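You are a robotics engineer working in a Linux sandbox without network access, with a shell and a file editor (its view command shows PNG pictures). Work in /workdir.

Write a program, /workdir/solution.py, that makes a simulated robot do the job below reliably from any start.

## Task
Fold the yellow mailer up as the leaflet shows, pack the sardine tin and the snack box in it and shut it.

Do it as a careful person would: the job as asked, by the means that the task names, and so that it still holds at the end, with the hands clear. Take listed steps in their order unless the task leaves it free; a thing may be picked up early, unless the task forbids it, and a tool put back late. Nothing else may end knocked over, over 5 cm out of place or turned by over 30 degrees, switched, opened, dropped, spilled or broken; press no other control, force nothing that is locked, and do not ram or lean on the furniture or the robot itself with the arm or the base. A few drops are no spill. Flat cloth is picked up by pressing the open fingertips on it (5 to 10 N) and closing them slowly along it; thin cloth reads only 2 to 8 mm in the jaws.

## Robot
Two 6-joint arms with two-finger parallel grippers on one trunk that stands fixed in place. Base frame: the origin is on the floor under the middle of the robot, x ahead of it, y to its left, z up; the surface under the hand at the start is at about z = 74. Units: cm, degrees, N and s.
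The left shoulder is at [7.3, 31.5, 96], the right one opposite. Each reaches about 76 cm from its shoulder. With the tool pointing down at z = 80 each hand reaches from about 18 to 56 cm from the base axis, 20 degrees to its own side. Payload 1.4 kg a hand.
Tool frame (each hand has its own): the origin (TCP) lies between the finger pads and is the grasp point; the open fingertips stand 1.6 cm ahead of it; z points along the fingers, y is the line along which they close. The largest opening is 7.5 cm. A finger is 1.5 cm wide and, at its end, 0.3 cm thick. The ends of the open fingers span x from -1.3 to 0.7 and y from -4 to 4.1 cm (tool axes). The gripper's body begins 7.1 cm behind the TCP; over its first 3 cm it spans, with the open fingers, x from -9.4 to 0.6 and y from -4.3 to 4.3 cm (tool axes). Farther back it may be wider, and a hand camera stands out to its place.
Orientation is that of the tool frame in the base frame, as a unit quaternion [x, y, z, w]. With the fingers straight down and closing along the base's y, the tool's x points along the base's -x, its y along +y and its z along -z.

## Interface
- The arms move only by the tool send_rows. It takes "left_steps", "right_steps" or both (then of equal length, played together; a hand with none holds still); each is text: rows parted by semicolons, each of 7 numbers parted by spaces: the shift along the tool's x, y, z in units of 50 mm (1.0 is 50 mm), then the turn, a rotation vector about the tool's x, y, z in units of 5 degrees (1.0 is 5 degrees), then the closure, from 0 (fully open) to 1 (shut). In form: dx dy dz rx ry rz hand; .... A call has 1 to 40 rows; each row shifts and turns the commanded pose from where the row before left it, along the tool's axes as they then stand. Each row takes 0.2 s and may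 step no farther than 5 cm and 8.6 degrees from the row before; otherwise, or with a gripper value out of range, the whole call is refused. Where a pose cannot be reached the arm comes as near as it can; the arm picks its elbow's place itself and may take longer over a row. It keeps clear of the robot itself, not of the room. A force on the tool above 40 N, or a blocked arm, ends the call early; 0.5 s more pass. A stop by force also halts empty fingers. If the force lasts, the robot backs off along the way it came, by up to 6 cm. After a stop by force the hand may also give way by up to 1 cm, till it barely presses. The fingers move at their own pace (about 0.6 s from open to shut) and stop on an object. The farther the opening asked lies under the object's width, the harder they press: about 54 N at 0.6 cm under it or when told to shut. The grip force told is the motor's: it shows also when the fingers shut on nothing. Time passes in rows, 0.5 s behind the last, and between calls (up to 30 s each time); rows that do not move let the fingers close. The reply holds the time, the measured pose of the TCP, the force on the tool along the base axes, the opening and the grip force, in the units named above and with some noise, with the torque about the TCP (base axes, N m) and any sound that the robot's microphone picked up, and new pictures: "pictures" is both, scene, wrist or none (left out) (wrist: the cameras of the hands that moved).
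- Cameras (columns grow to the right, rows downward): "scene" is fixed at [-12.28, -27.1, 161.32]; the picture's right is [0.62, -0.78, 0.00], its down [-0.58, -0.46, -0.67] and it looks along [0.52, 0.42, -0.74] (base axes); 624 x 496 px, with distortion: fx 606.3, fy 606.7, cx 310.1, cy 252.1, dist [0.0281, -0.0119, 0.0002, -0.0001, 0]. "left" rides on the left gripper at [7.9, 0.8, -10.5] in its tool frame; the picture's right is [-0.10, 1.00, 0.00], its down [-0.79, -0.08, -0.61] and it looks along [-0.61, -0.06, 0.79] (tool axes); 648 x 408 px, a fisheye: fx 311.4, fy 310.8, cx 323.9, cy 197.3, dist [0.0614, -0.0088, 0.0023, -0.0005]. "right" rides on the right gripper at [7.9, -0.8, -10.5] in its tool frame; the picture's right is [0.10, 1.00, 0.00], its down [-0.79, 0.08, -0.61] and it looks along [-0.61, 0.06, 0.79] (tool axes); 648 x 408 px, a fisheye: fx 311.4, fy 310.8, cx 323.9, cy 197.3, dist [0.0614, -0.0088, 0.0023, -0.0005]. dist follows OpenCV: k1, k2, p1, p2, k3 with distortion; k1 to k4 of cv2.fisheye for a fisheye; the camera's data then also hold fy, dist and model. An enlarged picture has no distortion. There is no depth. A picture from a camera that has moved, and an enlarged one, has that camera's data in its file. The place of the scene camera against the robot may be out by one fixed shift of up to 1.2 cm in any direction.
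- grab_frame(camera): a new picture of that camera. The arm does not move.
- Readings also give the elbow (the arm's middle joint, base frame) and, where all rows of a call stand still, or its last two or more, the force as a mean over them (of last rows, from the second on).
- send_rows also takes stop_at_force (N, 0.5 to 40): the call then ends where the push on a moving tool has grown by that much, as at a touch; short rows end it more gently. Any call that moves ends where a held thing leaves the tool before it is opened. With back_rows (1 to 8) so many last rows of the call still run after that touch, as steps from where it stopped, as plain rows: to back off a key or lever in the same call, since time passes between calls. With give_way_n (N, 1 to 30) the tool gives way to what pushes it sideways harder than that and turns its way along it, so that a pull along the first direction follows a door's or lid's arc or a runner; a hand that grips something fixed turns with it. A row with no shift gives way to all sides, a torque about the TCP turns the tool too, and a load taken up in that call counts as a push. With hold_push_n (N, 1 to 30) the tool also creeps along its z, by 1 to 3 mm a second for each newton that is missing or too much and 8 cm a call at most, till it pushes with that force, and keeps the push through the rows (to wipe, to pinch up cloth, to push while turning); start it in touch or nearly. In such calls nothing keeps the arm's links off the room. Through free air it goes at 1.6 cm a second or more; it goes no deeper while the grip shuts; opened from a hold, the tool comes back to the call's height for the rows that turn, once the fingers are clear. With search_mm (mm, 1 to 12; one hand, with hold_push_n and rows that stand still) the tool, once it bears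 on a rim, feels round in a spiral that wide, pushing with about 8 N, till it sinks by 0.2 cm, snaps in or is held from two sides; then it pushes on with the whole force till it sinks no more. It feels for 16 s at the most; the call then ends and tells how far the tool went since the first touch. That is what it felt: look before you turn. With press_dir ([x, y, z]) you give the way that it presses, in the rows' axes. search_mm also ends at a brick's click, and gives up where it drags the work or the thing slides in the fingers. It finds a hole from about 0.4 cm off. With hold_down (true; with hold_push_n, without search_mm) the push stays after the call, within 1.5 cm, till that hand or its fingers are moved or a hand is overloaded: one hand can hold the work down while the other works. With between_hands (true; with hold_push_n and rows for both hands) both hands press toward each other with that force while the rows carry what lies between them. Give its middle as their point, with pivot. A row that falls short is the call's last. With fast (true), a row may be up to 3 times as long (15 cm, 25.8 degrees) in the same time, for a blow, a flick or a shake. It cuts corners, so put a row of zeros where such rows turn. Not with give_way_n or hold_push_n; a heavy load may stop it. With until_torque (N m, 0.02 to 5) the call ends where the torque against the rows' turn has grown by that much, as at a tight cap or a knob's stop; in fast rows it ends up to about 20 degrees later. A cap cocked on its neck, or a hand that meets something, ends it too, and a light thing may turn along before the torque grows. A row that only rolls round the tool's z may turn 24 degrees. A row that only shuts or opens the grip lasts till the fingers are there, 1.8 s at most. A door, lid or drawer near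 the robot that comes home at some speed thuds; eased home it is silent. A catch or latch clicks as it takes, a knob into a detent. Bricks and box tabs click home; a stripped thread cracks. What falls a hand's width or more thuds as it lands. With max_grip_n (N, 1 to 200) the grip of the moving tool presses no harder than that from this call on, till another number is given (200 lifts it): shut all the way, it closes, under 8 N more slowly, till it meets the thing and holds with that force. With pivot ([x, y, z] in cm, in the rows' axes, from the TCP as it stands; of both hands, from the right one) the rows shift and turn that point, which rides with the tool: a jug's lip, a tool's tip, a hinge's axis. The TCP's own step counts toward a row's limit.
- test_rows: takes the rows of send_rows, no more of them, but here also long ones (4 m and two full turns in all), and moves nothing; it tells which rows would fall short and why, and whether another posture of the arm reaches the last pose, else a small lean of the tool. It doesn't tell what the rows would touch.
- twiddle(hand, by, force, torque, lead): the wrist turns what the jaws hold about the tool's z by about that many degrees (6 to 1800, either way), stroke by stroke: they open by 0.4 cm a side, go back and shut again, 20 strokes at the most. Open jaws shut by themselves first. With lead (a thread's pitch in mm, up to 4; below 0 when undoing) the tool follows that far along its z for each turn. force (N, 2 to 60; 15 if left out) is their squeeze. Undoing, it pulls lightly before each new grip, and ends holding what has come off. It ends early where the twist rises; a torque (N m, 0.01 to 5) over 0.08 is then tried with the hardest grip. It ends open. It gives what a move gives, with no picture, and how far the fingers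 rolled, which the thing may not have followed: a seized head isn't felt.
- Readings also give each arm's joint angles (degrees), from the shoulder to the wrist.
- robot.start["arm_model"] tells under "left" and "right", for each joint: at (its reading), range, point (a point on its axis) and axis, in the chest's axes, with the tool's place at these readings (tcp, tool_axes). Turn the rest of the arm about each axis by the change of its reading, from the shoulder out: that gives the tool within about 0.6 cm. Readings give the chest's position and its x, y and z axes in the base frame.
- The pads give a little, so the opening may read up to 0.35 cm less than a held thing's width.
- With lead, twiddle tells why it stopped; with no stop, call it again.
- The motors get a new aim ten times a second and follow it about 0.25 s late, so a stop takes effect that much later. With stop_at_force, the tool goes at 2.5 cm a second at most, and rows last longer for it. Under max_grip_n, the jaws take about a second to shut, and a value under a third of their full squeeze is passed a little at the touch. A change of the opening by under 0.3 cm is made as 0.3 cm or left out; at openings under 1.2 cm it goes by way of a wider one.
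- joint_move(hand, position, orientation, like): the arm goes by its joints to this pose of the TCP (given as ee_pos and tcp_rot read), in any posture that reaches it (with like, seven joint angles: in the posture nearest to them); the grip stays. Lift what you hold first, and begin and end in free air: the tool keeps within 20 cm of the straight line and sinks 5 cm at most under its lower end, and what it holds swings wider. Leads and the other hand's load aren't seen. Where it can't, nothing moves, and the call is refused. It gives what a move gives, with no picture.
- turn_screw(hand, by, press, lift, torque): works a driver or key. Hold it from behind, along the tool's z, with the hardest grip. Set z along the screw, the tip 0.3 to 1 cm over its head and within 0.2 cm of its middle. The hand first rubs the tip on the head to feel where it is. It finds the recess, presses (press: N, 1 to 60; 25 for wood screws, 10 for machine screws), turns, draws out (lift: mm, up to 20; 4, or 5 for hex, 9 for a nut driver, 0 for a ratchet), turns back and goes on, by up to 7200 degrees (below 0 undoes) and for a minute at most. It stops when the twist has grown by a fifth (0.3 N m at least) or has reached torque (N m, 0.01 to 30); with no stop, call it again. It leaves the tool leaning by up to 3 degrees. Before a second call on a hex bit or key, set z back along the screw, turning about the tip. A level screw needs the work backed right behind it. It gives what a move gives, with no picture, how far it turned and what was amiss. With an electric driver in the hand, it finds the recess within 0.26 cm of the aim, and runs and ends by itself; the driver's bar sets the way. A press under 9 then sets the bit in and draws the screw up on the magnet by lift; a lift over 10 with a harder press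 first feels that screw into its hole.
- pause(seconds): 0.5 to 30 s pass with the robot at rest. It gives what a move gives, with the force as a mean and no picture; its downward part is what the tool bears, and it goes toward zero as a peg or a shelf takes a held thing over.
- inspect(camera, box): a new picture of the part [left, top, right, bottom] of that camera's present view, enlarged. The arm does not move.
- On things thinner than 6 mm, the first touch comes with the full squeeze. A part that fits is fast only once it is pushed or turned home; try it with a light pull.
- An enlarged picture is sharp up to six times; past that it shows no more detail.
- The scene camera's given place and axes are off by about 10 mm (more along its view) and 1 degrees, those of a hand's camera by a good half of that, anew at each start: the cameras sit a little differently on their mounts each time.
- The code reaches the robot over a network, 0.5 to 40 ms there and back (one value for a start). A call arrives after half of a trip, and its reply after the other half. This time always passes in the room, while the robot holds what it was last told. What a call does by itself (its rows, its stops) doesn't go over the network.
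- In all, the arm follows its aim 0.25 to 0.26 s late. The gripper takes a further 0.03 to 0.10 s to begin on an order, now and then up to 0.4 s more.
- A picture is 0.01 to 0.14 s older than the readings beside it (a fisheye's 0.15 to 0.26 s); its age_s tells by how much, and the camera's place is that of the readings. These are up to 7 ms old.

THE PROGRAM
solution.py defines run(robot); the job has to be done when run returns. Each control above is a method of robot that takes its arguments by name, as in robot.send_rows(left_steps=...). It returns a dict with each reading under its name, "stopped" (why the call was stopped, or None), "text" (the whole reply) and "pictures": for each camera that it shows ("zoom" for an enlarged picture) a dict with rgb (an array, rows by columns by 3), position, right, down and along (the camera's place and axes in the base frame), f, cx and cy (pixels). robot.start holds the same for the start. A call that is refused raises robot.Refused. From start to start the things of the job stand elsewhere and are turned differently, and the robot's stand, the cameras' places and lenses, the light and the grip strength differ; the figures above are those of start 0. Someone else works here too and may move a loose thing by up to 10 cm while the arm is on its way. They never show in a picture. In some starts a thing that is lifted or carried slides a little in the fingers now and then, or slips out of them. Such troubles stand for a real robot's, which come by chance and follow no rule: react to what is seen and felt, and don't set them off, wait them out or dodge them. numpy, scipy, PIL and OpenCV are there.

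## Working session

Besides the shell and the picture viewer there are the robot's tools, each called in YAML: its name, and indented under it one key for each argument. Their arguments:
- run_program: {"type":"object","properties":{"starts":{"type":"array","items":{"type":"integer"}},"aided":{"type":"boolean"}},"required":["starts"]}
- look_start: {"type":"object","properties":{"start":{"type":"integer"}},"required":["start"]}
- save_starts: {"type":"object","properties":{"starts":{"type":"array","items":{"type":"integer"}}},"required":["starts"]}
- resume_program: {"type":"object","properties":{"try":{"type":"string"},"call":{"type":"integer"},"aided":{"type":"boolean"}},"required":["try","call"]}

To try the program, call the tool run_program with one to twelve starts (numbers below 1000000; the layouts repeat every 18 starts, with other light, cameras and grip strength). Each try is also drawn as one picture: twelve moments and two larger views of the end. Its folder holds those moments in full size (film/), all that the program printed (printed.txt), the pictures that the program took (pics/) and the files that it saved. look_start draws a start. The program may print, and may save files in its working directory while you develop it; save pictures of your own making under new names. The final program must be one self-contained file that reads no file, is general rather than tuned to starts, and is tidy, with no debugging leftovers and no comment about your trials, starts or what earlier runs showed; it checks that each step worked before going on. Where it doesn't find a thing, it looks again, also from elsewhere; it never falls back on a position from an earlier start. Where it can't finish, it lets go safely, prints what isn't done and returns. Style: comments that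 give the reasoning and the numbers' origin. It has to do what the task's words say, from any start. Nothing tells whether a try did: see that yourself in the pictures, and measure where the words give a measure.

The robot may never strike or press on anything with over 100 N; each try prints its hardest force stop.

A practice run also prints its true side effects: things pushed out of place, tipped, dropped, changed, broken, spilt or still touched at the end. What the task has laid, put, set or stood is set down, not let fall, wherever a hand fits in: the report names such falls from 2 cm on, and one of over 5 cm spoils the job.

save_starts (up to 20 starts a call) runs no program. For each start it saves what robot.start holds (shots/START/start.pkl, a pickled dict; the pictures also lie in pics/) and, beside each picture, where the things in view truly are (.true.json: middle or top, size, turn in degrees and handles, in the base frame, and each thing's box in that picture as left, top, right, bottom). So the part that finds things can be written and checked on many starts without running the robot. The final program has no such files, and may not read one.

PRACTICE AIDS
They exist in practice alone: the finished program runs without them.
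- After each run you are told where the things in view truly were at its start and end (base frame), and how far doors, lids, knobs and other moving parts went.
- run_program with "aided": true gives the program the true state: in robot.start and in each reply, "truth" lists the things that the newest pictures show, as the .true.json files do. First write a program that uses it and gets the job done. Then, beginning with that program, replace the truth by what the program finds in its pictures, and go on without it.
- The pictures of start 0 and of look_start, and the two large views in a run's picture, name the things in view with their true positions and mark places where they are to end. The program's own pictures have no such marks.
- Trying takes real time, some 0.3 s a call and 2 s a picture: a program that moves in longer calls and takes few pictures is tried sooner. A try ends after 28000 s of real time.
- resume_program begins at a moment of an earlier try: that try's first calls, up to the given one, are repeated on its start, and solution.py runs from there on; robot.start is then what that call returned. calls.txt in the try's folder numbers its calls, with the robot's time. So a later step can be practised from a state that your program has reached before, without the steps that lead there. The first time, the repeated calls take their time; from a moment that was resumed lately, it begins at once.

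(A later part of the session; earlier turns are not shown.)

run_program:
  starts: [118,119,120,121,122,123]

```text
start 118: the program ran to its end; ended at 268 s after 208 calls; force stops 0; side effects: none; picture: runs/101_start118/film.png
truly, at the start (base frame, cm): yellow mailer middle [29.8, 2.0, 74.2], turned -60.0 degrees; sardine tin middle [46.8, 24.6, 75.2], turned 48.0 degrees; yellow mailer inside top [30.2, 2.2, 74.3], turned -60.0 degrees; snack box middle [55.6, -14.2, 75.0], turned -112.0 degrees; saltine stack middle [45.2, 48.2, 78.3], turned -83.0 degrees; tomato paste can middle [45.2, 57.0, 78.3], turned -83.0 degrees; drying sachet pack middle [49.2, -51.0, 79.2], turned -83.0 degrees; salsa jar middle [54.0, 48.2, 78.0], turned -97.0 degrees; saltine stack middle [54.0, 57.0, 78.3], turned -97.0 degrees; bag clip pack middle [57.2, -48.5, 79.2], turned -86.0 degrees; yellow mailer left inner wall middle [19.7, 19.7, 74.2], turned to -0.0 degrees (shut 90.0, open 0.0); crossbar middle [45.2, -70.0, 75.2], turned -90.0 degrees; yellow mailer right front ear middle [28.1, -13.7, 74.2], turned to -0.0 degrees (shut 90.0, open 0.0); yellow mailer right inner wall middle [39.9, -15.8, 74.2], turned to -0.0 degrees (shut 90.0, open 0.0); yellow mailer left lid wing middle [40.2, 21.2, 74.1], turned to -0.0 degrees (shut 90.0, open 0.0); yellow mailer left back ear middle [31.5, 17.6, 74.2], turned to 0.0 degrees (shut 90.0, open 0.0)
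truly, at the end (base frame, cm): yellow mailer middle [37.9, 0.4, 74.2], turned -44.0 degrees; sardine tin middle [30.1, 47.8, 75.0], turned 1.0 degrees; yellow mailer inside top [38.2, 0.7, 74.3], turned -44.0 degrees; snack box middle [27.5, 58.6, 75.0], turned -179.0 degrees; saltine stack middle [45.2, 48.2, 78.3], turned -83.0 degrees; drying sachet pack middle [49.2, -51.0, 79.2], turned -83.0 degrees; tomato paste can middle [45.2, 57.0, 78.3], turned -83.0 degrees; yellow mailer left lid wing middle [42.4, 21.8, 74.2], turned to 0.0 degrees (shut 90.0, open 0.0); yellow mailer left back ear middle [35.1, 15.8, 74.2], turned to 0.0 degrees (shut 90.0, open 0.0); salsa jar middle [54.0, 48.2, 78.0], turned -97.0 degrees; yellow mailer left inner wall middle [23.2, 14.5, 74.2], turned to -0.0 degrees (shut 90.0, open 0.0); yellow mailer right front ear middle [40.8, -15.1, 74.2], turned to 0.0 degrees (shut 90.0, open 0.0); bag clip pack middle [57.2, -48.5, 79.2], turned -86.0 degrees; yellow mailer left wall top middle [25.7, 12.1, 74.2], turned to 0.2 degrees (shut 90.0, open 0.0); saltine stack middle [54.0, 57.0, 78.3], turned -97.0 degrees; yellow mailer left outer wall middle [28.2, 9.7, 74.1], turned to -0.0 degrees (shut 90.0, open 0.0)
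truly, parts that move: yellow mailer left inner wall turns from 90 (shut) to 0 (open) degrees: -0 at the start, -0 to -0 on the way, -0 at the end; yellow mailer right front ear turns from 90 (shut) to 0 (open) degrees: -0 at the start, -0 to -0 on the way, 0 at the end; yellow mailer right inner wall turns from 90 (shut) to 0 (open) degrees: -0 at the start, -0 to -0 on the way, 0 at the end; yellow mailer left lid wing turns from 90 (shut) to 0 (open) degrees: -0 at the start, -0 to -0 on the way, 0 at the end; yellow mailer left back ear turns from 90 (shut) to 0 (open) degrees: 0 at the start, 0 to 0 on the way, 0 at the end; yellow mailer right wall top turns from 90 (shut) to 0 (open) degrees: -0 at the start, -0 to 0.2 on the way, 0.2 at the end; yellow mailer right outer wall turns from 90 (shut) to 0 (open) degrees: -0 at the start, -0 to -0 on the way, -0 at the end; yellow mailer left wall top turns from 90 (shut) to 0 (open) degrees: -0 at the start, -0 to 0.2 on the way, 0.2 at the end
Trying to turn the blank: the left arm can't reach there.
Trying to turn the blank: the left arm can't reach there.
Trying to turn the blank: the left arm can't reach there.
Trying to turn the blank: the left arm can't reach there.
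Trying to turn the blank: the left arm can't reach there.
Trying to turn the blank: the left arm can't reach there.
Not done: turn the blank, raise the front wall, crease the back wall, raise the back wall, fold in the right ears, lock the right wall, fold in the left ears, lock the left wall, pack the sardine tin, pack the snack box, fold in the right wing, fold in the left wing, fold in the tuck flap, shut the lid

start 119: the program ran to its end; ended at 954 s after 645 calls; force stops 0; side effects: none; picture: runs/101_start119/film.png
truly, at the start (base frame, cm): yellow mailer middle [45.5, 16.3, 74.2], turned -136.0 degrees; sardine tin middle [49.7, 37.9, 75.0], turned -23.0 degrees; yellow mailer inside top [45.8, 16.0, 74.3], turned -136.0 degrees; snack box middle [25.4, -26.3, 75.0], turned 37.0 degrees; yellow mailer right inner wall middle [30.9, 2.0, 74.2], turned to -0.0 degrees (shut 90.0, open 0.0); yellow mailer right wall top middle [33.4, 4.4, 74.2], turned to -0.0 degrees (shut 90.0, open 0.0); yellow mailer right outer wall middle [35.9, 6.8, 74.2], turned to 0.0 degrees (shut 90.0, open 0.0); yellow mailer front wall middle [39.1, 22.9, 74.2], turned to -0.0 degrees (shut 90.0, open 0.0); yellow mailer right back ear middle [42.8, 0.8, 74.2], turned to -0.0 degrees (shut 90.0, open 0.0); yellow mailer right front ear middle [30.0, 13.9, 74.2], turned to -0.0 degrees (shut 90.0, open 0.0); yellow mailer left front ear middle [48.2, 31.7, 74.2], turned to -0.0 degrees (shut 90.0, open 0.0); yellow mailer right lid wing middle [50.2, -5.1, 74.2], turned to -0.0 degrees (shut 90.0, open 0.0); yellow mailer left outer wall middle [55.2, 25.7, 74.2], turned to 0.0 degrees (shut 90.0, open 0.0); saltine stack middle [45.2, 53.2,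 78.3], turned -83.0 degrees; yellow mailer left wall top middle [57.7, 28.1, 74.2], turned to -0.0 degrees (shut 90.0, open 0.0); yellow mailer back wall middle [52.0, 9.6, 74.2], turned to 0.0 degrees (shut 90.0, open 0.0)
truly, at the end (base frame, cm): drying sachet pack middle [49.2, -46.0, 79.2], turned -83.0 degrees; saltine stack middle [45.2, 53.2, 78.3], turned -83.0 degrees; yellow mailer right wall top middle [39.0, -12.0, 80.5], turned to 88.6 degrees (shut 90.0, open 0.0); bag clip pack middle [57.2, -43.6, 79.2], turned -86.0 degrees; yellow mailer right outer wall middle [39.0, -12.3, 77.3], turned to 89.6 degrees (shut 90.0, open 0.0); yellow mailer right inner wall middle [39.1, -11.6, 77.4], turned to 90.7 degrees (shut 90.0, open 0.0); tomato paste can middle [45.2, 62.0, 78.3], turned -83.0 degrees; salsa jar middle [54.0, 53.2, 78.0], turned -97.0 degrees; yellow mailer left wall top middle [40.8, 8.0, 80.5], turned to 90.2 degrees (shut 90.0, open 0.0); yellow mailer left outer wall middle [40.9, 8.3, 77.3], turned to 89.6 degrees (shut 90.0, open 0.0); crossbar middle [45.2, -65.0, 75.2], turned -90.0 degrees; yellow mailer left inner wall middle [40.8, 7.6, 77.3], turned to 89.2 degrees (shut 90.0, open 0.0); yellow mailer left lid wing middle [40.8, 7.0, 77.9], turned to 93.1 degrees (shut 90.0, open 0.0); saltine stack middle [54.0, 62.0, 78.3], turned -97.0 degrees; jar label pack middle [65.2, -46.0, 79.2], turned -96.0 degrees; yellow mailer lid middle [40.0, -2.0, 80.2], turned to 91.2 degrees (shut 90.0, open 0.0)
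truly, parts that move: yellow mailer right inner wall turns from 90 (shut) to 0 (open) degrees: -0 at the start, -0.1 to 110.8 on the way, 90.7 at the end; yellow mailer right wall top turns from 90 (shut) to 0 (open) degrees: -0 at the start, -0 to 89.7 on the way, 88.6 at the end; yellow mailer right outer wall turns from 90 (shut) to 0 (open) degrees: 0 at the start, 0 to 90.4 on the way, 89.6 at the end; yellow mailer front wall turns from 90 (shut) to 0 (open) degrees: -0 at the start, -0 to 114.6 on the way, 89.3 at the end; yellow mailer right back ear turns from 90 (shut) to 0 (open) degrees: -0 at the start, -10.8 to 152.7 on the way, 89.5 at the end; yellow mailer right front ear turns from 90 (shut) to 0 (open) degrees: -0 at the start, -0 to 158 on the way, 89.5 at the end; yellow mailer left front ear turns from 90 (shut) to 0 (open) degrees: -0 at the start, -0 to 162.3 on the way, 89.5 at the end; yellow mailer right lid wing turns from 90 (shut) to 0 (open) degrees: -0 at the start, -0 to 160 on the way, 93.5 at the end
The mailer is packed and shut.

start 120: the program ran to its end; ended at 946 s after 658 calls; force stops 0; side effects: none; picture: runs/101_start120/film.png
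truly, at the start (base frame, cm): yellow mailer middle [33.7, -1.3, 74.1], turned -67.0 degrees; sardine tin middle [43.9, 23.3, 75.2], turned 142.0 degrees; yellow mailer inside top [34.1, -1.2, 74.3], turned -67.0 degrees; snack box middle [55.3, -25.0, 75.0], turned 114.0 degrees; drying sachet pack middle [49.2, -56.0, 79.2], turned -83.0 degrees; saltine stack middle [45.2, 43.2, 78.3], turned -83.0 degrees; tomato paste can middle [45.2, 52.0, 78.3], turned -83.0 degrees; bag clip pack middle [57.2, -53.5, 79.2], turned -86.0 degrees; crossbar middle [45.2, -75.0, 75.2], turned -90.0 degrees; salsa jar middle [54.0, 43.2, 78.0], turned -97.0 degrees; saltine stack middle [54.0, 52.0, 78.3], turned -97.0 degrees; yellow mailer left inner wall middle [25.6, 17.4, 74.1], turned to -0.0 degrees (shut 90.0, open 0.0); yellow mailer left wall top middle [27.0, 14.3, 74.1], turned to -0.0 degrees (shut 90.0, open 0.0); jar label pack middle [65.2, -56.0, 79.2], turned -96.0 degrees; yellow mailer left back ear middle [37.1, 14.0, 74.1], turned to 0.0 degrees (shut 90.0, open 0.0); yellow mailer left outer wall middle [28.4, 11.1, 74.1], turned to -0.0 degrees (shut 90.0, open 0.0)
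truly, at the end (base frame, cm): saltine stack middle [45.2, 43.2, 78.3], turned -83.0 degrees; tomato paste can middle [45.2, 52.0, 78.3], turned -83.0 degrees; salsa jar middle [54.0, 43.2, 78.0], turned -97.0 degrees; drying sachet pack middle [49.2, -56.0, 79.2], turned -83.0 degrees; saltine stack middle [54.0, 52.0, 78.3], turned -97.0 degrees; yellow mailer right wall top middle [40.4, -13.9, 80.5], turned to 89.9 degrees (shut 90.0, open 0.0); yellow mailer right outer wall middle [40.3, -14.3, 77.3], turned to 89.6 degrees (shut 90.0, open 0.0); yellow mailer right inner wall middle [40.4, -13.6, 77.4], turned to 89.5 degrees (shut 90.0, open 0.0); tomato paste can middle [62.8, 43.2, 78.3], turned -97.0 degrees; bag clip pack middle [57.2, -53.5, 79.2], turned -86.0 degrees; yellow mailer left wall top middle [43.3, 5.9, 80.5], turned to 89.0 degrees (shut 90.0, open 0.0); yellow mailer left outer wall middle [43.4, 6.2, 77.3], turned to 89.6 degrees (shut 90.0, open 0.0); yellow mailer left inner wall middle [43.3, 5.5, 77.4], turned to 90.3 degrees (shut 90.0, open 0.0); yellow mailer left lid wing middle [43.2, 4.9, 77.9], turned to 94.4 degrees (shut 90.0, open 0.0); salsa jar middle [62.8, 52.0, 78.0], turned -83.0 degrees; yellow mailer lid middle [41.9, -4.0, 80.2], turned to 91.1 degrees (shut 90.0, open 0.0)
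truly, parts that move: yellow mailer left inner wall turns from 90 (shut) to 0 (open) degrees: -0 at the start, -0 to 107.8 on the way, 90.3 at the end; yellow mailer left wall top turns from 90 (shut) to 0 (open) degrees: -0 at the start, -0 to 99.4 on the way, 89 at the end; yellow mailer left back ear turns from 90 (shut) to 0 (open) degrees: 0 at the start, -1.1 to 160.6 on the way, 89.6 at the end; yellow mailer left outer wall turns from 90 (shut) to 0 (open) degrees: -0 at the start, -0 to 90.4 on the way, 89.6 at the end; yellow mailer right front ear turns from 90 (shut) to 0 (open) degrees: -0 at the start, -0 to 164.1 on the way, 89.5 at the end; yellow mailer right inner wall turns from 90 (shut) to 0 (open) degrees: 0 at the start, 0 to 111.6 on the way, 89.5 at the end; yellow mailer right wall top turns from 90 (shut) to 0 (open) degrees: 0 at the start, 0 to 90.2 on the way, 89.9 at the end; yellow mailer right outer wall turns from 90 (shut) to 0 (open) degrees: 0 at the start, 0 to 90.5 on the way, 89.6 at the end
The mailer is packed and shut.

start 121: the program ran to its end; ended at 864 s after 564 calls; force stops 1, the hardest at 40 N; side effects: none; picture: runs/101_start121/film.png
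truly, at the start (base frame, cm): yellow mailer middle [43.0, 4.7, 74.1], turned -115.0 degrees; sardine tin middle [59.8, 37.2, 75.0], turned -148.0 degrees; yellow mailer inside top [43.4, 4.5, 74.3], turned -115.0 degrees; snack box middle [44.6, -26.7, 75.0], turned 133.0 degrees; yellow mailer right inner wall middle [34.5, -13.9, 74.1], turned to 0.0 degrees (shut 90.0, open 0.0); yellow mailer right wall top middle [35.9, -10.8, 74.1], turned to 0.0 degrees (shut 90.0, open 0.0); yellow mailer right outer wall middle [37.4, -7.6, 74.1], turned to 0.0 degrees (shut 90.0, open 0.0); yellow mailer right front ear middle [29.4, -3.1, 74.1], turned to -0.0 degrees (shut 90.0, open 0.0); yellow mailer right back ear middle [46.0, -10.8, 74.1], turned to 0.0 degrees (shut 90.0, open 0.0); yellow mailer front wall middle [34.6, 8.5, 74.1], turned to 0.0 degrees (shut 90.0, open 0.0); yellow mailer right lid wing middle [55.1, -13.6, 74.1], turned to 0.0 degrees (shut 90.0, open 0.0); yellow mailer back wall middle [51.5, 0.8, 74.1], turned to -0.0 degrees (shut 90.0, open 0.0); yellow mailer lid middle [59.8, -3.1, 74.1], turned to -0.0 degrees (shut 90.0, open 0.0); yellow mailer left front ear middle [40.0, 20.1, 74.1], turned to -0.0 degrees (shut 90.0, open 0.0); yellow mailer left outer wall middle [48.7, 16.9, 74.1], turned to 0.0 degrees (shut 90.0, open 0.0); saltine stack middle [60.2, 48.2, 78.3], turned -83.0 degrees
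truly, at the end (base frame, cm): yellow mailer middle [40.5, 3.5, 74.1], turned -87.0 degrees; sardine tin middle [38.6, 47.8, 75.0], turned -179.0 degrees; yellow mailer inside top [40.9, 3.5, 74.3], turned -87.0 degrees; snack box middle [35.5, 58.7, 75.0], turned -179.0 degrees; yellow mailer left inner wall middle [39.6, 23.9, 74.3], turned to 0.8 degrees (shut 90.0, open 0.0); yellow mailer left front ear middle [32.6, 15.9, 76.9], turned to 0.4 degrees (shut 90.0, open 0.0); yellow mailer left wall top middle [39.7, 20.4, 74.2], turned to 1.0 degrees (shut 90.0, open 0.0); yellow mailer left lid wing middle [48.7, 15.4, 86.3], turned to 0.0 degrees (shut 90.0, open 0.0); yellow mailer right wall top middle [41.1, -10.8, 79.4], turned to 40.8 degrees (shut 90.0, open 0.0); yellow mailer left outer wall middle [39.9, 17.0, 74.2], turned to 0.1 degrees (shut 90.0, open 0.0); yellow mailer right inner wall middle [41.0, -7.9, 80.9], turned to 66.1 degrees (shut 90.0, open 0.0); yellow mailer left back ear middle [46.7, 16.5, 77.1], turned to -1.2 degrees (shut 90.0, open 0.0); yellow mailer right front ear middle [36.1, -6.8, 78.0], turned to 88.3 degrees (shut 90.0, open 0.0); yellow mailer right outer wall middle [41.1, -8.8, 76.6], turned to 51.3 degrees (shut 90.0, open 0.0); yellow mailer right lid wing middle [49.6, -7.7, 86.3], turned to 3.4 degrees (shut 90.0, open 0.0); saltine stack middle [60.2, 48.2, 78.3], turned -83.0 degrees
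truly, parts that move: yellow mailer right inner wall turns from 90 (shut) to 0 (open) degrees: 0 at the start, 0 to 111.5 on the way, 66.1 at the end; yellow mailer right wall top turns from 90 (shut) to 0 (open) degrees: 0 at the start, 0 to 73.7 on the way, 40.8 at the end; yellow mailer right outer wall turns from 90 (shut) to 0 (open) degrees: 0 at the start, 0 to 90.4 on the way, 51.3 at the end; yellow mailer right front ear turns from 90 (shut) to 0 (open) degrees: -0 at the start, -0 to 158.8 on the way, 88.3 at the end; yellow mailer right back ear turns from 90 (shut) to 0 (open) degrees: 0 at the start, -10.8 to 153.2 on the way, 84.9 at the end; yellow mailer front wall turns from 90 (shut) to 0 (open) degrees: 0 at the start, 0 to 116.8 on the way, 65.6 at the end; yellow mailer right lid wing turns from 90 (shut) to 0 (open) degrees: 0 at the start, 0 to 5.9 on the way, 3.4 at the end; yellow mailer back wall turns from 90 (shut) to 0 (open) degrees: -0 at the start, -0.1 to 141.1 on the way, 78.5 at the end
Trying to raise the front wall: stopped in row 11 (left hand): the force on the tool passed its limit at 40 N (the readings are from after the stop); the commanded pose is now the measured one.
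Trying to lock the right wall: the right tabs don't click.
Trying to lock the right wall: the right wall doesn't fold double.
Trying to lock the right wall: the right wall doesn't fold double.
Trying to lock the right wall: the right wall doesn't fold double.
Trying to lock the right wall: the right wall doesn't fold double.
Trying to lock the right wall: the right wall doesn't fold double.
Not done: lock the right wall, fold in the left ears, lock the left wall, pack the sardine tin, pack the snack box, fold in the right wing, fold in the left wing, fold in the tuck flap, shut the lid

start 122: the program ran to its end; ended at 970 s after 658 calls; force stops 0; side effects: none; picture: runs/101_start122/film.png
truly, at the start (base frame, cm): yellow mailer middle [42.3, -24.5, 74.1], turned -81.0 degrees; sardine tin middle [32.7, 20.1, 75.0], turned -96.0 degrees; yellow mailer inside top [42.7, -24.5, 74.3], turned -81.0 degrees; snack box middle [64.4, -41.6, 75.0], turned -166.0 degrees; yellow mailer front wall middle [33.2, -26.0, 74.1], turned to 0.0 degrees (shut 90.0, open 0.0); yellow mailer left inner wall middle [39.1, -4.4, 74.1], turned to 0.0 degrees (shut 90.0, open 0.0); yellow mailer right front ear middle [35.2, -38.5, 74.1], turned to -0.0 degrees (shut 90.0, open 0.0); yellow mailer left front ear middle [31.3, -13.4, 74.1], turned to -0.0 degrees (shut 90.0, open 0.0); yellow mailer left wall top middle [39.7, -7.7, 74.1], turned to 0.0 degrees (shut 90.0, open 0.0); yellow mailer left outer wall middle [40.2, -11.2, 74.1], turned to 0.0 degrees (shut 90.0, open 0.0); yellow mailer right outer wall middle [44.4, -37.9, 74.1], turned to 0.0 degrees (shut 90.0, open 0.0); yellow mailer right wall top middle [44.9, -41.3, 74.1], turned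 to 0.0 degrees (shut 90.0, open 0.0); yellow mailer back wall middle [51.5, -23.1, 74.1], turned to -0.0 degrees (shut 90.0, open 0.0); yellow mailer right inner wall middle [45.5, -44.7, 74.1], turned to 0.0 degrees (shut 90.0, open 0.0); yellow mailer left back ear middle [49.4, -10.5, 74.1], turned to 0.0 degrees (shut 90.0, open 0.0); yellow mailer right back ear middle [53.3, -35.7, 74.1], turned to 0.0 degrees (shut 90.0, open 0.0)
truly, at the end (base frame, cm): tomato paste can middle [50.2, 42.0, 78.3], turned -83.0 degrees; saltine stack middle [50.2, 33.2, 78.3], turned -83.0 degrees; yellow mailer right wall top middle [40.2, -11.7, 80.5], turned to 89.3 degrees (shut 90.0, open 0.0); yellow mailer right outer wall middle [40.1, -12.0, 77.3], turned to 89.6 degrees (shut 90.0, open 0.0); yellow mailer right inner wall middle [40.2, -11.3, 77.4], turned to 90.0 degrees (shut 90.0, open 0.0); saltine stack middle [59.0, 42.0, 78.3], turned -97.0 degrees; salsa jar middle [59.0, 33.2, 78.0], turned -97.0 degrees; yellow mailer left wall top middle [41.9, 8.3, 80.5], turned to 90.4 degrees (shut 90.0, open 0.0); yellow mailer left outer wall middle [41.9, 8.6, 77.3], turned to 89.6 degrees (shut 90.0, open 0.0); yellow mailer left inner wall middle [41.9, 7.9, 77.3], turned to 89.0 degrees (shut 90.0, open 0.0); yellow mailer left lid wing middle [41.9, 7.4, 77.9], turned to 90.6 degrees (shut 90.0, open 0.0); storage caddy middle [56.2, 59.5, 77.0], turned -90.0 degrees; yellow mailer lid middle [41.1, -1.7, 80.2], turned to 91.2 degrees (shut 90.0, open 0.0); drying sachet pack middle [54.2, -66.0, 79.2], turned -83.0 degrees; yellow mailer front wall middle [34.9, -1.2, 77.3], turned to 89.4 degrees (shut 90.0, open 0.0); yellow mailer tuck flap middle [35.2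, -1.2, 77.2], turned to 88.4 degrees (shut 90.0, open 0.0)
truly, parts that move: yellow mailer front wall turns from 90 (shut) to 0 (open) degrees: 0 at the start, 0 to 115.2 on the way, 89.4 at the end; yellow mailer left inner wall turns from 90 (shut) to 0 (open) degrees: 0 at the start, 0 to 106.9 on the way, 89 at the end; yellow mailer right front ear turns from 90 (shut) to 0 (open) degrees: -0 at the start, -0 to 159 on the way, 89.5 at the end; yellow mailer left front ear turns from 90 (shut) to 0 (open) degrees: -0 at the start, -0 to 158.2 on the way, 89.5 at the end; yellow mailer left wall top turns from 90 (shut) to 0 (open) degrees: 0 at the start, -0.1 to 99.6 on the way, 90.4 at the end; yellow mailer left outer wall turns from 90 (shut) to 0 (open) degrees: 0 at the start, 0 to 90.4 on the way, 89.6 at the end; yellow mailer right outer wall turns from 90 (shut) to 0 (open) degrees: 0 at the start, 0 to 90.6 on the way, 89.6 at the end; yellow mailer right wall top turns from 90 (shut) to 0 (open) degrees: 0 at the start, 0 to 89.9 on the way, 89.3 at the end
The mailer is packed and shut.

start 123: the program ran to its end; ended at 956 s after 671 calls; force stops 2, the hardest at 40 N; side effects: none; picture: runs/101_start123/film.png
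truly, at the start (base frame, cm): yellow mailer middle [41.2, 0.2, 74.1], turned -81.0 degrees; sardine tin middle [54.1, 31.4, 75.0], turned -29.0 degrees; yellow mailer inside top [41.6, 0.2, 74.3], turned -81.0 degrees; snack box middle [59.5, -28.4, 75.0], turned 142.0 degrees; saltine stack middle [50.2, 48.2, 78.3], turned -83.0 degrees; tomato paste can middle [50.2, 57.0, 78.3], turned -83.0 degrees; yellow mailer right front ear middle [34.1, -13.8, 74.1], turned to -0.0 degrees (shut 90.0, open 0.0); yellow mailer front wall middle [32.1, -1.3, 74.1], turned to 0.0 degrees (shut 90.0, open 0.0); yellow mailer right outer wall middle [43.3, -13.2, 74.1], turned to 0.0 degrees (shut 90.0, open 0.0); yellow mailer right wall top middle [43.9, -16.6, 74.1], turned to 0.0 degrees (shut 90.0, open 0.0); yellow mailer right inner wall middle [44.4, -20.0, 74.1], turned to 0.0 degrees (shut 90.0, open 0.0); saltine stack middle [59.0, 57.0, 78.3], turned -97.0 degrees; salsa jar middle [59.0, 48.2, 78.0], turned -97.0 degrees; yellow mailer right back ear middle [52.3, -11.0, 74.1], turned to 0.0 degrees (shut 90.0, open 0.0); yellow mailer back wall middle [50.5, 1.6, 74.1], turned to -0.0 degrees (shut 90.0, open 0.0); yellow mailer left front ear middle [30.2, 11.3, 74.1], turned to -0.0 degrees (shut 90.0, open 0.0)
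truly, at the end (base frame, cm): saltine stack middle [50.2, 48.2, 78.3], turned -83.0 degrees; yellow mailer right wall top middle [40.5, -11.7, 80.5], turned to 89.0 degrees (shut 90.0, open 0.0); tomato paste can middle [50.2, 57.0, 78.3], turned -83.0 degrees; drying sachet pack middle [54.2, -51.0, 79.2], turned -83.0 degrees; yellow mailer right outer wall middle [40.4, -12.0, 77.3], turned to 89.6 degrees (shut 90.0, open 0.0); yellow mailer right inner wall middle [40.5, -11.3, 77.4], turned to 90.3 degrees (shut 90.0, open 0.0); salsa jar middle [59.0, 48.2, 78.0], turned -97.0 degrees; yellow mailer left wall top middle [42.6, 8.3, 80.4], turned to 90.5 degrees (shut 90.0, open 0.0); yellow mailer left outer wall middle [42.6, 8.6, 77.3], turned to 89.6 degrees (shut 90.0, open 0.0); yellow mailer left inner wall middle [42.5, 7.9, 77.3], turned to 88.9 degrees (shut 90.0, open 0.0); yellow mailer left lid wing middle [42.5, 7.4, 77.9], turned to 92.5 degrees (shut 90.0, open 0.0); saltine stack middle [59.0, 57.0, 78.3], turned -97.0 degrees; bag clip pack middle [62.2, -48.5, 79.2], turned -86.0 degrees; yellow mailer lid middle [41.6, -1.7, 80.2], turned to 91.1 degrees (shut 90.0, open 0.0); yellow mailer front wall middle [35.4, -1.0, 77.3], turned to 89.3 degrees (shut 90.0, open 0.0); yellow mailer tuck flap middle [35.7, -1.1, 77.2], turned to 88.4 degrees (shut 90.0, open 0.0)
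truly, parts that move: yellow mailer right front ear turns from 90 (shut) to 0 (open) degrees: -0 at the start, -0 to 162.6 on the way, 89.5 at the end; yellow mailer front wall turns from 90 (shut) to 0 (open) degrees: 0 at the start, 0 to 112.3 on the way, 89.3 at the end; yellow mailer right outer wall turns from 90 (shut) to 0 (open) degrees: 0 at the start, 0 to 90.4 on the way, 89.6 at the end; yellow mailer right wall top turns from 90 (shut) to 0 (open) degrees: 0 at the start, 0 to 90.4 on the way, 89 at the end; yellow mailer right inner wall turns from 90 (shut) to 0 (open) degrees: 0 at the start, 0 to 110.6 on the way, 90.3 at the end; yellow mailer right back ear turns from 90 (shut) to 0 (open) degrees: 0 at the start, -12.1 to 152.1 on the way, 89.5 at the end; yellow mailer back wall turns from 90 (shut) to 0 (open) degrees: -0 at the start, -0 to 141.8 on the way, 91.1 at the end; yellow mailer left front ear turns from 90 (shut) to 0 (open) degrees: -0 at the start, -0 to 158.7 on the way, 89.5 at the end
Trying to raise the front wall: stopped in row 11 (left hand): the force on the tool passed its limit at 40 N (the readings are from after the stop); the commanded pose is now the measured one.
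Trying to raise the front wall: stopped in row 10 (left hand): the force on the tool passed its limit at 40 N (the readings are from after the stop); the commanded pose is now the measured one.
The mailer is packed and shut.
```

```bash
cd /workdir && ls && wc -l src/*.py && cat runs/101_start118/printed.txt && tail -30 runs/101_start118/calls.txt
```

```text
bak
dev
pics
runs
shots
solution.py
src
start0
  347 src/p1_base.py
   55 src/p2_box.py
  305 src/p3_vision.py
  201 src/p4_ways.py
  815 src/p5_job.py
 1723 total
Trying to turn the blank: the left arm can't reach there.
Trying to turn the blank: the left arm can't reach there.
Trying to turn the blank: the left arm can't reach there.
Trying to turn the blank: the left arm can't reach there.
Trying to turn the blank: the left arm can't reach there.
Trying to turn the blank: the left arm can't reach there.
Not done: turn the blank, raise the front wall, crease the back wall, raise the back wall, fold in the right ears, lock the right wall, fold in the left ears, lock the left wall, pack the sardine tin, pack the snack box, fold in the right wing, fold in the left wing, fold in the tuck flap, shut the lid
179 230.7 s send_rows
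180 231.8 s send_rows
181 231.8 s grab_frame
182 234.0 s send_rows
183 237.3 s send_rows
184 238.4 s send_rows
185 238.4 s grab_frame
186 239.8 s send_rows
187 240.9 s send_rows
188 240.9 s grab_frame
189 243.2 s send_rows
190 244.4 s send_rows
191 244.4 s grab_frame
192 245.8 s send_rows
193 248.1 s send_rows
194 250.2 s send_rows
195 251.3 s send_rows
196 251.3 s grab_frame
197 253.6 s send_rows
198 256.9 s send_rows
199 258.0 s send_rows
200 258.0 s grab_frame
201 259.4 s send_rows
202 260.5 s send_rows
203 260.5 s grab_frame
204 262.9 s send_rows
205 264.0 s send_rows
206 264.0 s grab_frame
207 265.4 s send_rows
208 267.8 s send_rows
```

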